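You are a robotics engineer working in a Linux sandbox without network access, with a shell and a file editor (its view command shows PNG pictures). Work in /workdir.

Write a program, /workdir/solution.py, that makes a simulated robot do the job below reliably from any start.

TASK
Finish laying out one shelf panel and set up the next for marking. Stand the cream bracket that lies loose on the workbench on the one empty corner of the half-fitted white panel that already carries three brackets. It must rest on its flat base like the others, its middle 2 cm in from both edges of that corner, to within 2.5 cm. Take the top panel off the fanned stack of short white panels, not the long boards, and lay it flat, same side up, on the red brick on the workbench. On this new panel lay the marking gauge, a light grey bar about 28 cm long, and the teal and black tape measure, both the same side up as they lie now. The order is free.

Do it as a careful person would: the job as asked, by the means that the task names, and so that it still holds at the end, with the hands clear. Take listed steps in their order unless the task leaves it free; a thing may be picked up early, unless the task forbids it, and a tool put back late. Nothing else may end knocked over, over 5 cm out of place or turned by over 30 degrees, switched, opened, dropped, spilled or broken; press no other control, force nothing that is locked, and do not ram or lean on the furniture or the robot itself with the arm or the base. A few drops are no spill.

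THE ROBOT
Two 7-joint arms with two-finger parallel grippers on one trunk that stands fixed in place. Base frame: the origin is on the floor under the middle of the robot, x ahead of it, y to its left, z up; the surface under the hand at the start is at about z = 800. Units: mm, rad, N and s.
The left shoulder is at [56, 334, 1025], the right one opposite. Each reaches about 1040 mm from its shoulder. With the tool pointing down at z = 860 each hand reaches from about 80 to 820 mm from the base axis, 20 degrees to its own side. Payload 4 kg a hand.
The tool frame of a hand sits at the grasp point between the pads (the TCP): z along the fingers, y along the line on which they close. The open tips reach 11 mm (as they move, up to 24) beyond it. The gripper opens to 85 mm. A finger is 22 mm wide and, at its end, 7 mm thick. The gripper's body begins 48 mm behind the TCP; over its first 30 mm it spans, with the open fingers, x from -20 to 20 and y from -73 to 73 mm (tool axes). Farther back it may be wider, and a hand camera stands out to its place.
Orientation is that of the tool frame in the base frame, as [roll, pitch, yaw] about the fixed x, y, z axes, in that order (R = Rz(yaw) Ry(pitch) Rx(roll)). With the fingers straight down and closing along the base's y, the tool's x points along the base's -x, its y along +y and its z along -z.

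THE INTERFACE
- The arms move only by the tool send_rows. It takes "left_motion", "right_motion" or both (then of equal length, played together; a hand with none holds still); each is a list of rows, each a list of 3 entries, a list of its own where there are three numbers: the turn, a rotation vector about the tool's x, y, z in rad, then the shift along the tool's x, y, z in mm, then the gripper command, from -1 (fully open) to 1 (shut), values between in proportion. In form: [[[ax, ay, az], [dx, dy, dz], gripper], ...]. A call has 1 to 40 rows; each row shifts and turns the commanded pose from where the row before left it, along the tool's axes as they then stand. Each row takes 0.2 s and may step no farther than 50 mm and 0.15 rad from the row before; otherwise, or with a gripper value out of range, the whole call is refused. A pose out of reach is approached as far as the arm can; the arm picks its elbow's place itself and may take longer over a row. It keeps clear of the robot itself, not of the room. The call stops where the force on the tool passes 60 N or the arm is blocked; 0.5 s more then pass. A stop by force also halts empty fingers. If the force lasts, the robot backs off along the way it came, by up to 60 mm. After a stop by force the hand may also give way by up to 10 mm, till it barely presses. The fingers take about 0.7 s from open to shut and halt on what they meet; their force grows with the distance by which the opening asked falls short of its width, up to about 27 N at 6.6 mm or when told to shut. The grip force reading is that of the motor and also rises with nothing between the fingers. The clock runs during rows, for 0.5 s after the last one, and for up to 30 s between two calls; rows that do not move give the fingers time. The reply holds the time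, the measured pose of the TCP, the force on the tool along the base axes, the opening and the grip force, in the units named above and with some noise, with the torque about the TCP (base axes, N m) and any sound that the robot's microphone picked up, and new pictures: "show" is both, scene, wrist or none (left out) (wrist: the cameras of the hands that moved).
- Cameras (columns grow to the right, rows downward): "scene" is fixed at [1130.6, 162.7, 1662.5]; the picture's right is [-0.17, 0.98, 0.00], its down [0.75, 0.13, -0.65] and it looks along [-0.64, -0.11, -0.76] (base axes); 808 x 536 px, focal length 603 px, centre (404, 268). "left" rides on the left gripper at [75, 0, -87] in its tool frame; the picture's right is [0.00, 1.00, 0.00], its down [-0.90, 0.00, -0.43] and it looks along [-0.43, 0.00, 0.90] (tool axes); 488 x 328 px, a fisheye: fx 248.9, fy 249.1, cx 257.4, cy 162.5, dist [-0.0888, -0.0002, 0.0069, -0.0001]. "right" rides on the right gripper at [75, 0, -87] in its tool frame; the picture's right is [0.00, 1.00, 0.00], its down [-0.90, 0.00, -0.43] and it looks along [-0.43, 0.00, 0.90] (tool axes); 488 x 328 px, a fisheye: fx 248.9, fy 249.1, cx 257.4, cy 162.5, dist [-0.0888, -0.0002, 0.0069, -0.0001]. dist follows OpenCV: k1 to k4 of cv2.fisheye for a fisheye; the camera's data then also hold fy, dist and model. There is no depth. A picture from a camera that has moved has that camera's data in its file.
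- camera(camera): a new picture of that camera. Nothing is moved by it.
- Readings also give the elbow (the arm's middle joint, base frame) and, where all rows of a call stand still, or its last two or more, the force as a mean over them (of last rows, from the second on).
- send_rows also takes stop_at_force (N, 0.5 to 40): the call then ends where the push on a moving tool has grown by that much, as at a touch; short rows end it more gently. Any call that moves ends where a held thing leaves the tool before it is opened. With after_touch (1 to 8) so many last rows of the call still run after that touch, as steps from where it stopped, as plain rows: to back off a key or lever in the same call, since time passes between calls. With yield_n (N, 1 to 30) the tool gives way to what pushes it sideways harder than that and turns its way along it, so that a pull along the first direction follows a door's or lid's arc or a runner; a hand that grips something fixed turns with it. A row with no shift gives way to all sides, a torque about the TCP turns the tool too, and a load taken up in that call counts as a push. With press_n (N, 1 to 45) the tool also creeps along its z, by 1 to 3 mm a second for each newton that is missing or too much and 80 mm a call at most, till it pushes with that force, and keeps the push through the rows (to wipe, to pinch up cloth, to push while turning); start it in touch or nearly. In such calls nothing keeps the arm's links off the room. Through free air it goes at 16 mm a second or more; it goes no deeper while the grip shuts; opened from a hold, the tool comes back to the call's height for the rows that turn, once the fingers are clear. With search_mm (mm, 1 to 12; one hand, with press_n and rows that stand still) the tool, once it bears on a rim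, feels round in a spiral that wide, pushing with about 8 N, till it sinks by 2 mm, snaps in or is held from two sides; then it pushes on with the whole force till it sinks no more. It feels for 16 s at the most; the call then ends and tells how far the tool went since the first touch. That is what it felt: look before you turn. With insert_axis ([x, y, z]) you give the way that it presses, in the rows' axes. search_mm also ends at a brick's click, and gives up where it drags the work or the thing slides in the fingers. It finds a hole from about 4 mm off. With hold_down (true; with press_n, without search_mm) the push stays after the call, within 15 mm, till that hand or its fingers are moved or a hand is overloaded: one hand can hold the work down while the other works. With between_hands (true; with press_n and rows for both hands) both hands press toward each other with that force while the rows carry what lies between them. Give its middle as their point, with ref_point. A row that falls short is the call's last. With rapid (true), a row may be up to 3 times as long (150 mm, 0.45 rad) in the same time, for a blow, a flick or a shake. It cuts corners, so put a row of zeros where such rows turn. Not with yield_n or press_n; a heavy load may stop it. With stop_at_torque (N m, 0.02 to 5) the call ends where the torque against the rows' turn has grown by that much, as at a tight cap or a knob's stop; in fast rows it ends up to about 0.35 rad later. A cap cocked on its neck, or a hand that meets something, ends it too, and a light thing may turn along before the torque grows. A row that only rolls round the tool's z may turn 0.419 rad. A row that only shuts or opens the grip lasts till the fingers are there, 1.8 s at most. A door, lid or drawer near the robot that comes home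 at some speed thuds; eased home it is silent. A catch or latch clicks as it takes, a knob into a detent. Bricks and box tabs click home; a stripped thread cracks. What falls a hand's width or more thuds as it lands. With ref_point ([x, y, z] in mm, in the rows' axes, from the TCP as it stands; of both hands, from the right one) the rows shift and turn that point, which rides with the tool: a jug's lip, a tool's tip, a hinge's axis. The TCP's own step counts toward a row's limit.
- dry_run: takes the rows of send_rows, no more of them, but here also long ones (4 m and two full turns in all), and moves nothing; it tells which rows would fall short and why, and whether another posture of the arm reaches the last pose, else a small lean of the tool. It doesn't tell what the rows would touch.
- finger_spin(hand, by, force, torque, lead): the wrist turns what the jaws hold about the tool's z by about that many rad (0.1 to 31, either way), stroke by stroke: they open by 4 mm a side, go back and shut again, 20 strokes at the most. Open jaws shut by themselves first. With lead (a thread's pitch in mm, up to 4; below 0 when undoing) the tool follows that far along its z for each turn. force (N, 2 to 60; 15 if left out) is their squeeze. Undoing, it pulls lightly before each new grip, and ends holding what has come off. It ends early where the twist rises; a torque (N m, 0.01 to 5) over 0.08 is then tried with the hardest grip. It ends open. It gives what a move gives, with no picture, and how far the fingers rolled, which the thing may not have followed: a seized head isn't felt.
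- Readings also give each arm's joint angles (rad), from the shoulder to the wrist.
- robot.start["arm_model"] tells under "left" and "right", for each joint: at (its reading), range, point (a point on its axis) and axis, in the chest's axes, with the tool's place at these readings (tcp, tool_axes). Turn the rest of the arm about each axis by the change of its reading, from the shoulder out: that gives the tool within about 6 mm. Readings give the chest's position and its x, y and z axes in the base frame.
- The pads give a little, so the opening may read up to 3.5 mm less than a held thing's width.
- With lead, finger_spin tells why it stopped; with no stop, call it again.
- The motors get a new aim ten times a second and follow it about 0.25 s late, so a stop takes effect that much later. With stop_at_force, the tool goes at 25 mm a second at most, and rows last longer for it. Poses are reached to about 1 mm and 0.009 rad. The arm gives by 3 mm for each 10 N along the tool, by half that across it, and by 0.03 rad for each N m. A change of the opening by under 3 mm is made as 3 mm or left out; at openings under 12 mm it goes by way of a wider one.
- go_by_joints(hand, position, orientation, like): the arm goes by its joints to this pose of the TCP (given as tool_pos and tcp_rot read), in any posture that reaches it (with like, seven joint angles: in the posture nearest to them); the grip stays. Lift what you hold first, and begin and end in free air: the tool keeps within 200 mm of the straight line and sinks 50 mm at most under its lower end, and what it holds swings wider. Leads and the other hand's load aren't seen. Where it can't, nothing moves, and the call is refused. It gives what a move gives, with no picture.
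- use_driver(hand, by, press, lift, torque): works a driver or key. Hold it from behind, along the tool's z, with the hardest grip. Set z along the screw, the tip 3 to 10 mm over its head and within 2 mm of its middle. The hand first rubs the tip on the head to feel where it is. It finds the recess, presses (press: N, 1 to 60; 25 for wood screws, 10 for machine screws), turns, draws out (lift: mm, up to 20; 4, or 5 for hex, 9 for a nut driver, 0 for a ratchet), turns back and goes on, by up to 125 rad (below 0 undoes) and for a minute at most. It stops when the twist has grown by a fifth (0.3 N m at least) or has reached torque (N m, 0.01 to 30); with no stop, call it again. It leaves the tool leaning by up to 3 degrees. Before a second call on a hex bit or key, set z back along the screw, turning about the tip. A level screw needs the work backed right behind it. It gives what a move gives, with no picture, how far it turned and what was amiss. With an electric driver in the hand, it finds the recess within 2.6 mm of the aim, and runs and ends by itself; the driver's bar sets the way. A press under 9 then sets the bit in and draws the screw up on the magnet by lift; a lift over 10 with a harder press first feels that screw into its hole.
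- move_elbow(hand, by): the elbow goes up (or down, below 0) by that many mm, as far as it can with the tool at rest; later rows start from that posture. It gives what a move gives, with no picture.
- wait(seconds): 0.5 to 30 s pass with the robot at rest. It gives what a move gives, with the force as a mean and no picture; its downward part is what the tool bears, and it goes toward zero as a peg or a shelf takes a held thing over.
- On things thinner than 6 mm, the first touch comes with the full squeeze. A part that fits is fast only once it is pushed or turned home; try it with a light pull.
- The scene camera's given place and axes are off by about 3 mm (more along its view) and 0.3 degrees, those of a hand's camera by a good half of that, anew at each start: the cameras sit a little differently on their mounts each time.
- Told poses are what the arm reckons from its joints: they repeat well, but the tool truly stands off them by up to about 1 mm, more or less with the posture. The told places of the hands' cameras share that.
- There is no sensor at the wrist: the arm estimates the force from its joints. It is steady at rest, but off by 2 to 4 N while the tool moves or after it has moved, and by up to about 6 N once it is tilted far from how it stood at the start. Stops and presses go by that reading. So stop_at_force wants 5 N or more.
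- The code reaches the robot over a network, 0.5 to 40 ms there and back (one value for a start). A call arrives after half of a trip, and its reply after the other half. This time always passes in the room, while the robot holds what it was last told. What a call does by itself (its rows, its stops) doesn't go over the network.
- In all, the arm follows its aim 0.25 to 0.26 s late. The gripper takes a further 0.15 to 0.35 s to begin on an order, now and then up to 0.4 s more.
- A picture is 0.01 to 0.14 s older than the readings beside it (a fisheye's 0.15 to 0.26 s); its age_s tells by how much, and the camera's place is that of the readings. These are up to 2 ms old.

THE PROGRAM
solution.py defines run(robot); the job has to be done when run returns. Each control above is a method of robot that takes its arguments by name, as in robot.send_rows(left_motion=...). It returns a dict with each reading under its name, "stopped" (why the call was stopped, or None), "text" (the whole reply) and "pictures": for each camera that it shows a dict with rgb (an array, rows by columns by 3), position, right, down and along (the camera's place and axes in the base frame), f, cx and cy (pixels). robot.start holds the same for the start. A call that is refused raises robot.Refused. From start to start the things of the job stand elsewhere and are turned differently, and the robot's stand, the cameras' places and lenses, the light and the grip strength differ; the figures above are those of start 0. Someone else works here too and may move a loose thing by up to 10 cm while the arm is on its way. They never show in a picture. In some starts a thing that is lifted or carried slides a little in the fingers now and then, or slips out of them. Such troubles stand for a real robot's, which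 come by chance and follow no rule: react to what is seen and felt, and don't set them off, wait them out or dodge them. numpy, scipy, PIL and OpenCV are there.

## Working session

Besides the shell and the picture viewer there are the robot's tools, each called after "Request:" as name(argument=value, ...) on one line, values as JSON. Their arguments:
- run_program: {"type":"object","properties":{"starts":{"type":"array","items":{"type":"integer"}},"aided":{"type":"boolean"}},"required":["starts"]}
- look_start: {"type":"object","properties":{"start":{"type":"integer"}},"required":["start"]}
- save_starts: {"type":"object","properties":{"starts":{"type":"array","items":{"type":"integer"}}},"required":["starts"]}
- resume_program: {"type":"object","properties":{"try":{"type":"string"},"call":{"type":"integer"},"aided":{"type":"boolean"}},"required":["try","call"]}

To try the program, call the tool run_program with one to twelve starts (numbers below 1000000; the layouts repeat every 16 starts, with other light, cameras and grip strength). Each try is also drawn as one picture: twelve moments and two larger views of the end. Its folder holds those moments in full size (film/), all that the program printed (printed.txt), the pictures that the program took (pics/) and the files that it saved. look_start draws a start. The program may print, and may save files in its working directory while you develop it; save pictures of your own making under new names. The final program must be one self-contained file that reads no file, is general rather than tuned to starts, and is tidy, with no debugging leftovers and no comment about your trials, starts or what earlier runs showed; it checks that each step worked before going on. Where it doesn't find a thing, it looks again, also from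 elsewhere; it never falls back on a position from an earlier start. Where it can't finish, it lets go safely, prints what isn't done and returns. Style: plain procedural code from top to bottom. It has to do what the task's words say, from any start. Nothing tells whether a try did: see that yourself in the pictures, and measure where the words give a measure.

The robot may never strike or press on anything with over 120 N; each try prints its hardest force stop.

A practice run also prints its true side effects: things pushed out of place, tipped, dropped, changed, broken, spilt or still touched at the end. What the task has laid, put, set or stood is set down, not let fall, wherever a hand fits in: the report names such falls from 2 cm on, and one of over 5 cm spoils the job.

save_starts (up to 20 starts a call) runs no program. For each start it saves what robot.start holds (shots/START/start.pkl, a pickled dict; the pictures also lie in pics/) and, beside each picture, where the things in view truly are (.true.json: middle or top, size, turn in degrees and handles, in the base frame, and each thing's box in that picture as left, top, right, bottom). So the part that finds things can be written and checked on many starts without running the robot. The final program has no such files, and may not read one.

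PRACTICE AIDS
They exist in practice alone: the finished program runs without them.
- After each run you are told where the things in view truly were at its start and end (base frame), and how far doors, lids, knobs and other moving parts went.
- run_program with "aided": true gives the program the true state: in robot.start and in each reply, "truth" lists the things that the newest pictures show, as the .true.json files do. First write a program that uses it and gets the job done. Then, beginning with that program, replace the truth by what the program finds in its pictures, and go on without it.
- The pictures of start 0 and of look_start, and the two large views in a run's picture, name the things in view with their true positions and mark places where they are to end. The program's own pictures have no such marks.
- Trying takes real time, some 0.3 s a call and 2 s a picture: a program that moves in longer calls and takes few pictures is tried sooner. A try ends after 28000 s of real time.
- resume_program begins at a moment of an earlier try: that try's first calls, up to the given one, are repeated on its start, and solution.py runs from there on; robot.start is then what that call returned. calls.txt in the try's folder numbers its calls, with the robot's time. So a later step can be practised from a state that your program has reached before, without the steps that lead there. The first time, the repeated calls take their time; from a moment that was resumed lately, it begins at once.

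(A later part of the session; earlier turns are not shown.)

```bash
cd /workdir; ls; ls src dev runs; wc -l src/*; cat dev/build.sh; cat src/a_head.py
```

```text
dev
pics
runs
shots
solution.py
src
start0
dev:
build.sh
c.py
col.py
common.py
crop.py
ex1.py
ex2.py
ex3.py
ex4.py
ex5.py
gv.py
h.py
lg.py
lib0.py
lib1.py
m0.png
m1.png
m2.png
m3.png
mont.py
src_v1
summ.py
t.png
tail.py
tb.py
tile.py
tp.py
tr.sh
vis.py

runs:
002_start0
003_start0
004_start0
004_start9
005_start9
006_start12
006_start3
006_start6
007_start9
008_start0
008_start1
008_start2
008_start3
009_start0
009_start1
009_start2
009_start3
009_start4
009_start5
010_start2
011_start10
011_start4
011_start5
011_start6
011_start7
011_start8
012_start10
013_start10

src:
a_head.py
b_see.py
bb_lie.py
c_move.py
d_plan.py
e_act.py
  175 src/a_head.py
  270 src/b_see.py
  164 src/bb_lie.py
  162 src/c_move.py
  243 src/d_plan.py
  264 src/e_act.py
 1278 total
#!/bin/bash
cd /workdir; cat src/*.py > solution.py; [ "$1" = final ] || cat dev/tail.py >> solution.py
python3 -m py_compile solution.py && rm -rf __pycache__ && wc -l solution.py
"""Fit the last bracket, lay the top panel on the brick, and lay the gauge and the tape on it.

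A pose of a hand is [x, y, z, yaw, lean x, lean y]: the tool points down, is turned by yaw, and
its tips swing toward (lean x, lean y). A place of a thing is alike, for the middle of its top.
"shelf" is the half-fitted panel, "panel" the one that goes from the stack to the brick.
"""
from functools import cache
from itertools import product
from types import SimpleNamespace

import cv2
import numpy as np
from scipy import ndimage, optimize
from scipy.spatial.transform import Rotation

HANDS = ("left", "right")
SIDE = {"left": 1, "right": -1}
DOWN = np.diag([-1.0, 1.0, -1.0])
UPPER_ARM, FOREARM, WRIST_TO_TCP = 421.0, 314.0, 310.0
STRETCH = 722.0         # the farthest that the wrist is sent from the shoulder
OPEN = 85.0

BENCH = 800.0
TRAVEL = BENCH + 235    # an empty hand at this height passes over everything
AREA = (200, 960, -500, 500)
WORK_AREA = (220, 900, -400, 400)
VOXEL = 5.0

SMALL = ("bracket", "gauge", "tape")
SIZE = {"bracket": (41, 19, 19), "gauge": (279, 19, 8), "tape": (64, 62, 36),
        "brick": (215, 102, 65), "panel": (350, 137, 10), "shelf": (350, 137, 10)}
COLOUR = {"bracket": "cream", "gauge": "white", "tape": "teal",
          "brick": "red", "panel": "white", "shelf": "white"}
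GOOD_FIT = {"bracket": 0.25, "gauge": 0.55, "tape": 0.25, "brick": 0.25, "panel": 0.3, "shelf": 0.4}
CLAMP_LEAN = 0.3        # the hands lean apart by this much when they hold the panel between them
CLAMP_FORCE = 18.0
LOOP = -2.5             # the way that the tape's wrist loop points, in its own frame
ASIDE_COST = 9.0        # a thing that would be harder to get at than this is set aside beforehand


class Trouble(Exception):
    """A step did not work out."""


# ---------------------------------------------------------------- geometry

def wrap(angle, period=2 * np.pi):
    return (angle + period / 2) % period - period / 2


def heading(yaw):
    return np.array([np.cos(yaw), np.sin(yaw)])


def ramp(value, low, high):
    return np.clip((value - low) / (high - low), 0, 1)


def turned(rotation_vector):
    return Rotation.from_rotvec(rotation_vector).as_matrix()


def attitude(pose):
    c, s = np.cos(pose[3]), np.sin(pose[3])
    upright = np.array([[c, -s, 0], [s, c, 0], [0, 0, 1]])
    return turned([pose[5], -pose[4], 0]) @ upright if pose[4] or pose[5] else upright


def pose_of(position, axes):
    lean = heading(np.arctan2(-axes[1, 2], -axes[0, 2])) * np.arccos(np.clip(axes[2, 2], -1, 1))
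    upright = turned([-lean[1], lean[0], 0]) @ axes
    return np.r_[position, np.arctan2(upright[1, 0], upright[0, 0]), lean]


def level(x, y, z, yaw):
    return np.array([x, y, z, yaw, 0, 0], float)


def tilt(pose):
    return np.hypot(*pose[4:])


def to_base(place, points):
    return np.asarray(points, float) @ attitude(place).T + place[:3]


def to_own(place, points):
    return (np.asarray(points, float) - place[:3]) @ attitude(place)


def middle_of(kind, place):
    return to_base(place, [0, 0, -SIZE[kind][2] / 2])


def tool_axes(pose):
    return attitude(pose) @ DOWN


def shifted(pose, x=0.0, y=0.0, z=0.0, yaw=0.0):
    return pose + [x, y, z, yaw, 0, 0]


def box_skin(box, gap):
    """Points on the faces of the box (x0, x1, y0, y1, z0, z1), at most gap apart."""
    ticks = [np.linspace(a, b, int(np.ceil(abs(b - a) / gap)) + 1) for a, b in zip(box[::2], box[1::2])]
    points = np.stack(np.meshgrid(*ticks, indexing="ij"), -1)
    skin = np.ones(points.shape[:3], bool)
    skin[1:-1, 1:-1, 1:-1] = False
    return points[skin]


def own_box(kind, height=None):
    length, width, thickness = SIZE[kind]
    return (-length / 2, length / 2, -width / 2, width / 2, -(height or thickness), 0)


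def box_distance(place, box, points):
    own = to_own(place, points)
    outside = np.maximum(np.maximum(np.array(box[::2]) - own, own - box[1::2]), 0)
    return np.linalg.norm(outside, axis=-1)


def circle(radius, count):
    return radius * heading(np.linspace(0, 2 * np.pi, count, endpoint=False)).T


def raised(flat, z):
    return np.c_[flat, np.full(len(flat), z)]


def tape_outline():
    """The tape's case from above: two rounded corners, a round shoulder, the nose and the lock."""
    return np.vstack([circle(13, 24) + [-20, 18], circle(13, 24) + [-20, -18], circle(31, 24),
                      [[32, 31], [38, 7], [38, -5]]])


def hull(kind):
    """The points of a small thing that can touch what it lies on, in its own frame."""
    if kind == "tape":
        return np.vstack([raised(tape_outline(), -4), raised(tape_outline(), -32),
                          raised(circle(26, 12), 0), raised(circle(26, 12), -36)])
    if kind == "bracket":
        ears = np.vstack([circle(7, 8) + [13.5, 0], circle(7, 8) - [13.5, 0]])
        return np.vstack([box_skin((-8, 8, -9.5, 9.5, -19, 0), 10), raised(ears, -19)])
    return box_skin(own_box(kind), 19)


def tip_reach(opening):
    """How far the finger tips stand beyond the TCP."""
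    return np.sqrt(57.15 ** 2 - (opening / 2 - 5) ** 2) - 32.6


def finger_boxes(opening, side):
    inner, tip = opening / 2, tip_reach(opening)
    return [(-11, 11, side * inner, side * (inner + 7), tip - 18, tip),
            (-11, 11, side * inner, side * (inner + 14), tip - 38, tip - 18),
            (-18, 18, side * inner, side * (inner + 32), tip - 62, tip - 38)]


def hand_points(opening):
    """Points on the fingers, and on the rest of the hand, in the tool frame."""
    links = 62 + 13 * opening / OPEN
    fingers, rest = [], []
    for side in (1, -1):
        tip, pad, link = finger_boxes(opening, side)
        fingers += [box_skin(tip, 8), box_skin(pad, 12)]
        rest.append(box_skin(link, 14))
    for box in ((-20, 20, -links, links, -95, tip_reach(opening) - 62), (-54, -33, -16, 16, -120, -82),
                (62, 100, -15, 15, -120, -83), (40, 80, -45, 45, -180, -140)):
        rest.append(box_skin(box, 14))
    for radius, z in ((38, -100), (38, -120), (46, -140), (46, -170), (46, -200), (50, -250), (55, -310)):
        rest.append(raised(circle(radius, 20), z))
    return np.vstack(fingers), np.vstack(rest)
```

```bash
cd /workdir; cat src/b_see.py src/bb_lie.py
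```

```text
# ---------------------------------------------------------------- seeing

def project(view, points):
    axes = np.array([view["right"], view["down"], view["along"]], np.float32)
    x, y, z = np.moveaxis((np.float32(points) - np.float32(view["position"])) @ axes.T, -1, 0)
    if view.get("model") == "fisheye":
        radius = np.hypot(x, y) + 1e-6
        angle = np.minimum(np.arctan2(radius, z), 1.6)
        scale = angle * np.polyval(np.float32([*view["dist"][::-1], 1]), angle ** 2) / radius
    else:
        scale = 1 / np.maximum(z, 1)
    column = view["cx"] + view["f"] * scale * x
    row = view["cy"] + view.get("fy", view["f"]) * scale * y
    return np.float32(column), np.float32(row)


def sample(view, image, points, interpolation=cv2.INTER_LINEAR):
    """The image's values where the points show in the view; zero outside of it."""
    points = np.asarray(points)
    column, row = project(view, points.reshape(len(points), -1, 3))
    return cv2.remap(image, column, row, interpolation).reshape(points.shape[:-1] + image.shape[2:])


def silhouette(view, points, margin=0):
    mask = np.zeros(view["rgb"].shape[:2], np.uint8)
    outline = np.clip(np.stack(project(view, points), -1), -3000, 3000)
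    cv2.fillConvexPoly(mask, cv2.convexHull(np.int32(np.round(outline))), 1)
    return cv2.dilate(mask, np.ones((2 * margin + 1,) * 2, np.uint8)) > 0


def unhidden(view, pose, opening):
    """The pixels of a hand camera that lie in its image circle and clear of its own gripper."""
    rows, columns = np.indices(view["rgb"].shape[:2])
    seen = np.hypot(columns - view["cx"], rows - view["cy"]) < 0.96 * view["f"]
    parts = [[(-20, 20, -75, 75, -90, -50)]]
    for side in (1, -1):
        tip, pad, link = finger_boxes(opening, side)
        parts += [[tip, pad], [link, (-18, 18, side * 5, side * 20, -60, -50)]]
    for part in parts:
        points = np.vstack([box_skin(box, 10) for box in part])
        seen &= ~silhouette(view, points @ tool_axes(pose).T + pose[:3], 3)
    return seen


def edge_field(light, seen, blur):
    """For each pixel: the cosine and sine of twice the direction of its edge, if it has one."""
    gx, gy = (cv2.Scharr(np.float32(np.log(light)), -1, dx, 1 - dx) / 32 for dx in (1, 0))
    square = gx ** 2 + gy ** 2
    field = np.dstack([gy ** 2 - gx ** 2, -2 * gx * gy]) / (square + 0.035 ** 2)[..., None]
    return cv2.GaussianBlur(np.float32(field * seen[..., None]), (0, 0), blur)


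def digest(picture, camera, reading):
    """A picture with its pixels sorted into colours, which are measured against the bench's brown."""
    view = dict(picture)
    rgb = cv2.GaussianBlur(np.float32(picture["rgb"]), (0, 0), 0.7) + 6
    red, blue = np.log(rgb[..., 0] / rgb[..., 1]), np.log(rgb[..., 2] / rgb[..., 1])
    light = rgb.mean(-1)
    seen = np.ones(light.shape, bool)
    if camera in HANDS:
        seen = unhidden(view, measured(reading, camera), reading[camera + "_grip_width"])
    wood = seen & (red - blue > 0.4) & (np.abs(red + 0.85 * blue) < 0.14) & (light > 45)
    red0, blue0, light0 = 0.29, -0.35, 110.0
    if wood.sum() > 2000:
        red0, blue0, light0 = (np.median(channel[wood]) for channel in (red, blue, light))
    warm = (red - blue) / (red0 - blue0)
    rust = red - blue * red0 / blue0
    light = light / light0
    colours = {"white": ramp(warm, 0.7, 0.35) * ramp(light, 0.5, 0.8) * ramp(rust, -0.3, -0.15),
               "red": ramp(rust, 0.13, 0.22) * ramp(red - red0, 0.08, 0.18) * ramp(light, 0.3, 0.5),
               "teal": ramp(red, -0.1, -0.4),
               "hollow": ramp(light / cv2.morphologyEx(light, cv2.MORPH_CLOSE, np.ones((19, 19))), 0.9, 0.7)}
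    colours["bench"] = (ramp(warm, 0.4, 0.7) * ramp(light, 0.15, 0.3) * ramp(rust, -0.3, -0.15)
                        * (1 - colours["red"]))
    white, brick, teal, hollow, bench = (np.float32(share * seen) for share in colours.values())
    view.update(seen=seen, light=np.float32(light), white=white, bench=bench,
                plain_bench=np.float32(bench * ramp(warm, 0.7, 0.9) * ramp(light, 0.6, 0.85)))
    view["cues"] = {"white": white, "teal": teal, "hollow": hollow,
                    "case": np.float32(np.clip(1 - white - bench - brick, 0, 1)),
                    "sharp": edge_field(light, seen, 0.7), "blurred": edge_field(light, seen, 2.2)}
    view["votes"] = {name: np.float32(np.dstack([pro, contra * seen])) for name, pro, contra in (
        ("white", white, 3 * bench + 0.3 * np.clip(1 - white - bench, 0, 1)),
        ("red", brick, 2 * bench + 0.3 * np.clip(1 - brick - bench, 0, 1)),
        ("cream", white, 1 - white), ("teal", teal, 1 - teal), ("bench", bench, 1 - bench),
        ("hollow", hollow, 1 - hollow))}
    return view


def evidence(views, colour, points):
    """From -1 to 1: whether the views agree that the points have this colour; 0 if none sees them.

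    A view that shows the bench counts most, as it proves the point empty; other colours may
    belong to something that stands in the way.
    """
    total = 0
    for view in views:
        nearness = (300 / np.linalg.norm(points - view["position"], axis=-1)) ** 3
        total = total + sample(view, view["votes"][colour], points) * nearness[..., None]
    pro, contra = total[..., 0], total[..., 1]
    return (pro - contra) / (pro + contra + 0.005)


def pattern(kind, u, v):
    """Where, in a thing's own frame, its colour is wanted (1) and unwanted (-1)."""
    length, width, _ = SIZE[kind]
    if kind == "tape":
        radius = np.hypot(u, v)
        band = (np.abs(u * np.cos(1.0) + v * np.sin(1.0) - 10) < 3.5) & (radius < 19)
        teal = band | ((radius > 19) & (radius < 26))
        for tab in (0.38, 1.8, 2.9):
            teal |= (np.abs(wrap(np.arctan2(v, u) - tab)) < 0.15) & (radius > 19) & (radius < 31)
        return np.where(teal, 1, -1 * (radius < 34))
    if kind == "bracket":
        body = ((np.abs(u) < 8) & (np.abs(v) < 9.5)) | (np.hypot(np.maximum(np.abs(u) - 13.5, 0), v) < 7)
        socket = (np.abs(u) < 6) & (np.abs(v) < 7)
        return np.where(body, 1 * ~socket, -1 * ((np.abs(u) < 29) & (np.abs(v) < 18)))
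    depth = np.minimum(length / 2 - np.abs(u), width / 2 - np.abs(v))
    ends = 1 + 3 * (kind == "gauge") * (np.abs(u) > length / 2 - 10)
    return np.where(depth > 0, 1 * (depth < 12), -1 * (depth > -12)) * ends


def stencil(kind, yaw, step):
    """The pattern on a grid of the base frame, scaled so that a perfect match scores 1."""
    half = int(np.hypot(*SIZE[kind][:2]) / 2 / step + 14 / step)
    x, y = np.meshgrid(*[np.arange(-half, half + 1) * step] * 2, indexing="ij")
    signs = pattern(kind, x * np.cos(yaw) + y * np.sin(yaw), y * np.cos(yaw) - x * np.sin(yaw))
    weights = signs / np.where(signs > 0, 2 * signs[signs > 0].sum(), -2 * signs[signs < 0].sum())
    return x, y, np.float32(weights)


def grid(area, z, step):
    x, y = np.meshgrid(np.arange(area[0], area[1], step), np.arange(area[2], area[3], step), indexing="ij")
    return np.stack([x, y, np.full(x.shape, z)], -1)


def around(place, radius):
    return (place[0] - radius, place[0] + radius, place[1] - radius, place[1] + radius)


def refine(views, kind, place):
    """The best fit near a place, and its score."""
    length = SIZE[kind][0]
    u, v, weights = stencil(kind, 0.0, 1.5 if length < 100 else 3.0)
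    used = weights != 0
    own = np.stack([u, v, np.zeros(u.shape)], -1)
    if kind == "bracket":
        own[..., 2] = -16 * (np.abs(u) > 8 + 5 * (weights < 0))
    socket = own[(np.abs(u) < 4) & (np.abs(v) < 6)]

    def moved(change):
        return shifted(place, *change[:2], yaw=change[2] / (length / 2))

    def misfit(change):
        score = evidence(views, COLOUR[kind], to_base(moved(change), own[used])) @ weights[used]
        if kind == "bracket":
            score = 0.8 * score + 0.2 * evidence(views, "hollow", to_base(moved(change), socket)).mean()
        return 0.001 * np.hypot(*change[:2]) - score

    best = optimize.minimize(misfit, np.zeros(3), method="Nelder-Mead", options={
        "initial_simplex": np.vstack([np.zeros(3), 4 * np.eye(3)]), "xatol": 0.3, "fatol": 1e-3, "maxfev": 90})
    return moved(best.x), -best.fun


def search(views, kind, top, area=WORK_AREA, room=None):
    """The place in the area where a thing with its top at this height fits best, and its score.

    If given, room tells how far points are from all else that is known to stand there.
    """
    length = SIZE[kind][0]
    step = 2.0 if length < 100 else 4.0
    rim = length / 2 + 16
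    points = grid(np.add(area, [-rim, rim, -rim, rim]), top - 8 * (kind == "bracket"), step)
    chart = np.float32(evidence(views, COLOUR[kind], points))
    allowed = ((points[..., :2] >= area[::2]) & (points[..., :2] <= area[1::2])).all(-1)
    if room:
        allowed &= room(points.reshape(-1, 3)).reshape(allowed.shape) > 6
    if kind == "bracket":
        allowed &= cv2.dilate(np.float32(evidence(views, "hollow", points + [0, 0, 7])), np.ones((3, 3))) > 0
        allowed &= cv2.blur(np.float32(evidence(views, "bench", points)), (29, 29)) > -0.2
    period = 2 * np.pi if kind == "tape" else np.pi
    fits = []
    for yaw in np.arange(0, period, np.radians(12 if length < 100 else 3)):
        scores = np.where(allowed, cv2.filter2D(chart, -1, stencil(kind, yaw, step)[2]), -1)
        for end in (1, -1) if kind == "panel" else ():
            scores -= ndimage.shift(cv2.blur(chart, (7, 7)) > 0, end * (length / 2 + 30) / step * heading(yaw), order=0)
        at = np.unravel_index(scores.argmax(), scores.shape)
        fits.append((scores[at], points[at][0], points[at][1], top, yaw))
    score, *best = max(fits)
    return refine(views, kind, level(*best)) if score > 0 else (level(*best), 0.0)


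def search_panel(views):
    """The top panel of the stack: seen from all round, its outline fits at one height alone."""
    place, _ = search(views, "panel", BENCH + 85)
    fits = [refine(views, "panel", level(*place[:2], top, place[3])) for top in BENCH + np.arange(40, 140, 10)]
    return max(fits, key=lambda fit: fit[1])


def corner_spots(shelf):
    """The places for a bracket on the shelf's four corners, ears across the shelf."""
    length, width, _ = SIZE["shelf"]
    return [level(*to_base(shelf, [u * (length / 2 - 20), v * (width / 2 - 22), SIZE["bracket"][2]]),
                  shelf[3] + np.pi / 2) for u, v in product((1, -1), repeat=2)]


def socket_darkness(views, spot):
    """How much darker than the shelf the darkest patch at a corner is: near 0 if it is bare."""
    u, v = np.meshgrid(np.arange(-14, 15, 2), np.arange(-12, 13, 2), indexing="ij")
    points = to_base(spot, np.stack([u, v, np.full(u.shape, -12)], -1))
    found = []
    for view in views:
        offset = view["position"] - spot[:3]
        if sample(view, np.float32(view["seen"]), points).min() > 0.9:
            light = cv2.blur(sample(view, view["light"], points), (3, 3))
            found.append((offset[2] / np.linalg.norm(offset) ** 2, 1 - light.min() / np.percentile(light, 85)))
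    return np.median([darkness for _, darkness in sorted(found)[-3:]]) if found else np.nan


def solids(places):
    """The things whose places are known, each as (place, box)."""
    return {kind: (place, own_box(kind.replace("stack", "panel"), place[2] - BENCH if kind == "stack" else None))
            for kind, place in places.items()}


def map_clutter(views, places):
    """For each voxel, the distance to what stands on the bench besides the known things.

    A voxel is free where the views look through it onto the bench or onto a known thing. Dull
    brown counts less than plain bench, as the shaded side of a white thing is dull brown too.
    """
    heights = BENCH + np.arange(15, 215, VOXEL)
    voxels = np.stack([grid(AREA, z, VOXEL) for z in heights], 2)
    ground = grid(AREA, BENCH, VOXEL)
    bench_seen = sum(sample(view, view["bench"], ground) > 0.9 for view in views) >= 2
    front = ground[np.argmax(bench_seen.sum(1) > 60), 0, 0] + 20
    free, blocked = np.zeros((2,) + voxels.shape[:3])
    for view in views:
        floor = np.where(view["bench"] > 0.6, BENCH, 0)
        trust = np.maximum(view["plain_bench"], 0.3)
        for kind, (place, box) in solids(places).items():
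            if kind != "stack":
                fitting = view["white"] < 0.5 if kind in ("tape", "brick") else view["light"] > 0.5
                known = silhouette(view, to_base(place, box_skin(box, 20)), 2) & fitting & (floor == 0)
                floor[known], trust[known] = place[2], 0.6
        inner = ndimage.binary_erosion((floor > 0) & view["seen"])
        layers = np.float32(np.dstack([floor, trust * inner, view["seen"] & (floor == 0)]))
        floor, trust, unknown = np.moveaxis(sample(view, layers, voxels, cv2.INTER_NEAREST), -1, 0)
        camera = view["position"]
        landing = camera[0] + (voxels[..., 0] - camera[0]) * (camera[2] - BENCH) / (camera[2] - voxels[..., 2])
        free += trust * (voxels[..., 2] > floor)
        blocked += unknown * (landing > front)
    taken = (blocked >= 2) & (free < 0.18 * blocked)
    for place, box in solids(places).values():
        taken &= box_distance(place, box, voxels) > 8
    taken = ndimage.binary_opening(taken, np.ones((2, 2, 2)))
    labels, _ = ndimage.label(taken)
    taken &= np.isin(labels, labels[:, :, 0]) & (np.bincount(labels.ravel())[labels] > 100)
    return np.float32(ndimage.distance_transform_edt(~taken, sampling=VOXEL))


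def clearance(clutter, others, points):
    """The distance of each point from the clutter and from the other things."""
    index = (points - [AREA[0], AREA[2], BENCH + 15]) / VOXEL
    beyond = np.linalg.norm(index - np.clip(index, 0, np.array(clutter.shape) - 1), axis=-1) * VOXEL
    distance = np.hypot(ndimage.map_coordinates(clutter, index.T, order=1, mode="nearest"), beyond) - VOXEL / 2
    for place, box in others:
        distance = np.minimum(distance, box_distance(place, box, points))
    return distance



# ---------------------------------------------------------------- seeing a small thing in any lie

def box_edges(box, gap):
    """The edges of a box in short pieces: for each, its two ends and the normals of its two faces."""
    bounds, pieces = np.reshape(box, (3, 2)), []
    for axis, first, second in product(range(3), (0, 1), (0, 1)):
        a, b = (axis + 1) % 3, (axis + 2) % 3
        ticks = np.linspace(*bounds[axis], int(np.ceil(np.ptp(bounds[axis]) / gap)) + 1)
        for ends in zip(ticks, ticks[1:]):
            piece = np.zeros((4, 3))
            piece[:2, axis], piece[:2, a], piece[:2, b] = ends, bounds[a, first], bounds[b, second]
            piece[2, a], piece[3, b] = 2 * first - 1, 2 * second - 1
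            pieces.append(piece)
    return pieces


def line_edges(points, *normals):
    return [np.array([start, end, normals[0], normals[-1]]) for start, end in zip(points, points[1:])]


def patch(points, normal, sign=1):
    """Spots of a face: for each, its point, its normal and whether a cue is wanted there."""
    return np.c_[points, np.broadcast_to(normal, np.shape(points)), np.broadcast_to(sign, len(points))]


@cache
def marks(kind):
    """The edges by which a thing is known, and for each cue its weight and its spots."""
    up, down = [0, 0, 1], [0, 0, -1]
    if kind == "gauge":
        line = np.outer(np.linspace(-134, 134, 10), [1, 0, 0]) + [0, 0, -4]
        faces = [patch(line + normal * [0, 9.5, 4], normal) for normal in np.array([up, down, [0, 1, 0], [0, -1, 0]])]
        return np.array(box_edges(own_box(kind), 31)), {"white": (0.3, np.vstack(faces))}
    if kind == "tape":
        ring = np.vstack([circle(26.5, 10), [26.5, 0]])
        edges = line_edges(raised(ring, 0), up) + line_edges(raised(ring, -36), down)
        top = np.vstack([circle(22.5, 8), circle(30, 8), circle(11, 10)])
        tabs = 29 * heading(np.array([0.38, 1.8, 2.9])).T
        top, bottom = np.vstack([top, tabs]), np.vstack([circle(11, 8), circle(22, 6), circle(30, 8), tabs])
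        around = circle(1, 12)
        rim = tape_outline()[np.argmax(around @ tape_outline().T, axis=1)] - 3 * around
        teal = np.vstack([patch(raised(top, 0), up, pattern(kind, *top.T)),
                          patch(raised(bottom, -36), down, np.where(np.hypot(*bottom.T) < 29.5, 1, -1))])
        case = np.vstack([patch(raised(rim, z), raised(around, side)) for z, side in ((-5, 1), (-31, -1))])
        return np.array(edges), {"teal": (0.4, teal), "case": (0.3, case)}
    edges = [edge for edge in box_edges((-8, 8, -9.5, 9.5, -19, 0), 10) if edge[:2, 2].max() > -19]
    edges += line_edges(raised([[6, 7], [-6, 7], [-6, -7], [6, -7], [6, 7]], 0), up)
    white = [patch(raised([[7, 0], [-7, 0], [0, 8.3], [0, -8.3]], 0), up), patch(raised(circle(4, 3), -19), down)]
    for side in (1, -1):
        past_tube = np.array([side * 0.8, 0, 0.6])
        ear = np.array([[8, 7], [13.5, 7], [18.5, 5], [20.5, 0], [18.5, -5], [13.5, -7], [8, -7]]) * side
        edges += line_edges(raised(ear, -17), past_tube, down)
        white += [patch(raised(side * np.array([[13, 5], [13, -5], [18.5, 0]]), -16), past_tube),
                  patch(raised(side * np.array([[13, 5], [13, -5], [18.5, 0]]), -19), down),
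                  patch([[u, side * 9.5, z] for u, z in product((-4, 4), (-4, -14))], [0, side, 0])]
    socket = patch(raised([[3, 4], [-3, 4], [-3, -4], [3, -4]], 0), up)
    return np.array(edges), {"white": (0.2, np.vstack(white)), "hollow": (0.2, socket)}


def likeness(views, kind, middles, axes, field):
    """From -1 to 1: how well the views show the thing with each of these middles and attitudes."""
    edges, cues = marks(kind)

    def placed(points):
        return np.float32(np.einsum("hij,nj->hni", axes, points + [0, 0, SIZE[kind][2] / 2]) + middles[:, None])

    starts, ends = placed(edges[:, 0]), placed(edges[:, 1])
    points = {cue: placed(spots[:, :3]) for cue, (_, spots) in cues.items()}
    sums = {cue: np.zeros((2, len(axes))) for cue in ("edges", *cues)}
    for view in views:
        eye = np.einsum("hi,hij->hj", view["position"] - middles, axes)
        distance = np.linalg.norm(eye, axis=1, keepdims=True)
        eye, nearness, seen = eye / distance, (300 / distance) ** 2, np.float32(view["seen"])
        (c0, r0), (c1, r1) = project(view, starts), project(view, ends)
        at, dc, dr = ((c0 + c1) / 2, (r0 + r1) / 2, cv2.INTER_LINEAR), c1 - c0, r1 - r0
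        cos, sin = np.moveaxis(cv2.remap(view["cues"][field], *at), -1, 0)
        agreement = (cos * (dc ** 2 - dr ** 2) + sin * 2 * dc * dr) / (dc ** 2 + dr ** 2 + 1)
        weight = nearness * cv2.remap(seen, *at) * (np.maximum(eye @ edges[:, 2].T, eye @ edges[:, 3].T) > 0.05)
        sums["edges"] += [(weight * agreement).mean(1), weight.mean(1)]
        for cue, (_, spots) in cues.items():
            at = (*project(view, points[cue]), cv2.INTER_LINEAR)
            weight = nearness * cv2.remap(seen, *at) * ramp(eye @ spots[:, 3:6].T, 0.15, 0.6)
            if cue == "white":
                weight *= axes[:, 2] @ spots[:, 3:6].T > 0.5
            sums[cue] += [(weight * spots[:, 6] * (2 * cv2.remap(view["cues"][cue], *at) - 1)).mean(1), weight.mean(1)]
    weights = {cue: weight for cue, (weight, _) in cues.items()}
    weights["edges"] = 1 - sum(weights.values())
    return sum(weights[cue] * total / (weight + 0.02) for cue, (total, weight) in sums.items())


def climb(score, middles, axes, shifts, turns, rounds):
    """Better each guess by random steps that grow shorter. Gives the guesses, the best first."""
    random, count = np.random.default_rng(0), 60
    for size in np.geomspace(1, 0.15, rounds):
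        steps = size * random.normal(size=(len(axes), count, 6)) * (random.random((len(axes), count, 6)) < 0.6)
        steps[:, 0] = 0
        tried = (middles[:, None] + np.einsum("hij,hnj->hni", axes, steps[..., :3] * shifts[0])
                 * shifts[1]).reshape(-1, 3)
        spins = turned((steps[..., 3:] * turns[0]).reshape(-1, 3)).reshape(len(axes), count, 3, 3)
        rolls = turned((steps[..., 3:] * turns[1]).reshape(-1, 3)).reshape(len(axes), count, 3, 3)
        tried_axes = (spins @ axes[:, None] @ rolls).reshape(-1, 3, 3)
        scores = score(tried, tried_axes).reshape(-1, count)
        best = (scores.argmax(1) + count * np.arange(len(axes)))[np.argsort(-scores.max(1))]
        middles, axes = tried[best], tried_axes[best]
    return middles, axes, scores.ravel()[best]


def place_at(kind, middle, axes):
    return pose_of(middle + axes[:, 2] * SIZE[kind][2] / 2, axes)


def fit_nearby(views, kind, place):
    """The best fit that a small thing finds by sliding a little way, and its likeness."""
    middles, axes = middle_of(kind, place)[None], attitude(place)[None]
    start, spin = middles[0], [0, 0, 5 / SIZE[kind][0]]
    for field, reach in (("blurred", 3.0), ("sharp", 1.5)):
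        middles, axes, scores = climb(
            lambda m, a: likeness(views, kind, m, a, field) - 0.002 * np.linalg.norm(m - start, axis=1),
            middles, axes, (reach, [1, 1, 0]), (spin, 0), 8)
    return place_at(kind, middles[0], axes[0]), scores[0]


def stable_lies(kind):
    """The attitudes in which a thing can rest on a flat top."""
    rolls = [[quarter * np.pi / 2, 0, 0] for quarter in range(2 if kind == "gauge" else 4)]
    return turned(rolls + [[0, -np.pi / 2, 0]] * (kind == "tape"))


def ground_under(points, others):
    """The height of the highest top that lies under each point."""
    ground = np.full(points.shape[:-1], BENCH)
    for place, box in others:
        over = box_distance(place, box, points * [1, 1, 0] + [0, 0, place[2]]) == 0
        ground = np.where(over & (points[..., 2] > place[2] - 8), np.maximum(ground, place[2]), ground)
    return ground


def fit_anyhow(views, kind, centre, radius, others):
    """The best fit of a small thing near a point, be it upright, tipped over or leaning."""
    random, body, count = np.random.default_rng(0), hull(kind)[::3] + [0, 0, SIZE[kind][2] / 2], 4000
    lies, guesses = stable_lies(kind), []

    def score(middles, axes, field):
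        points = np.einsum("hij,nj->hni", axes, body) + middles[:, None]
        gap = (points[..., 2] - ground_under(points, others)).min(1)
        return likeness(views, kind, middles, axes, field) - 0.02 * np.maximum(np.abs(gap - 1) - 3, 0)

    for _ in range(6 + int(radius / 4)):
        axes = turned(np.outer(random.uniform(-np.pi, np.pi, count), [0, 0, 1]))
        leans = random.uniform(-0.6, 0.6, (count, 3)) * [kind != "gauge", 1, 0] * (random.random((count, 1)) < 0.4)
        axes = axes @ turned(leans) @ lies[random.integers(len(lies), size=count)]
        spots = centre[:2] + (radius * np.sqrt(random.random(count)) * heading(random.uniform(0, 7, count))).T
        ground = np.where(random.random(count) < 0.6, ground_under(raised(spots, TRAVEL), others), BENCH)
        middles = np.c_[spots, ground - (axes[:, 2] @ body.T).min(1)]
        scores = likeness(views, kind, middles, axes, "blurred")
        guesses += [(scores[i], middles[i], axes[i]) for i in np.argsort(-scores)[:20]]
    _, middles, axes = map(np.array, zip(*sorted(guesses, key=lambda guess: -guess[0])[:80]))
    shift, spin = np.array([3 + 17 * (kind == "gauge"), 3, 3]), 4 / np.array([30, *[max(SIZE[kind][0] / 2, 20)] * 2])
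    for field, size, keep in (("blurred", 1.5, 80), ("blurred", 0.8, 24), ("sharp", 0.5, 12)):
        middles, axes, scores = climb(lambda m, a: score(m, a, field), middles[:keep], axes[:keep],
                                      (size * shift, 1), (0, size * spin), 8)
    return place_at(kind, middles[0], axes[0]), scores[0]
```

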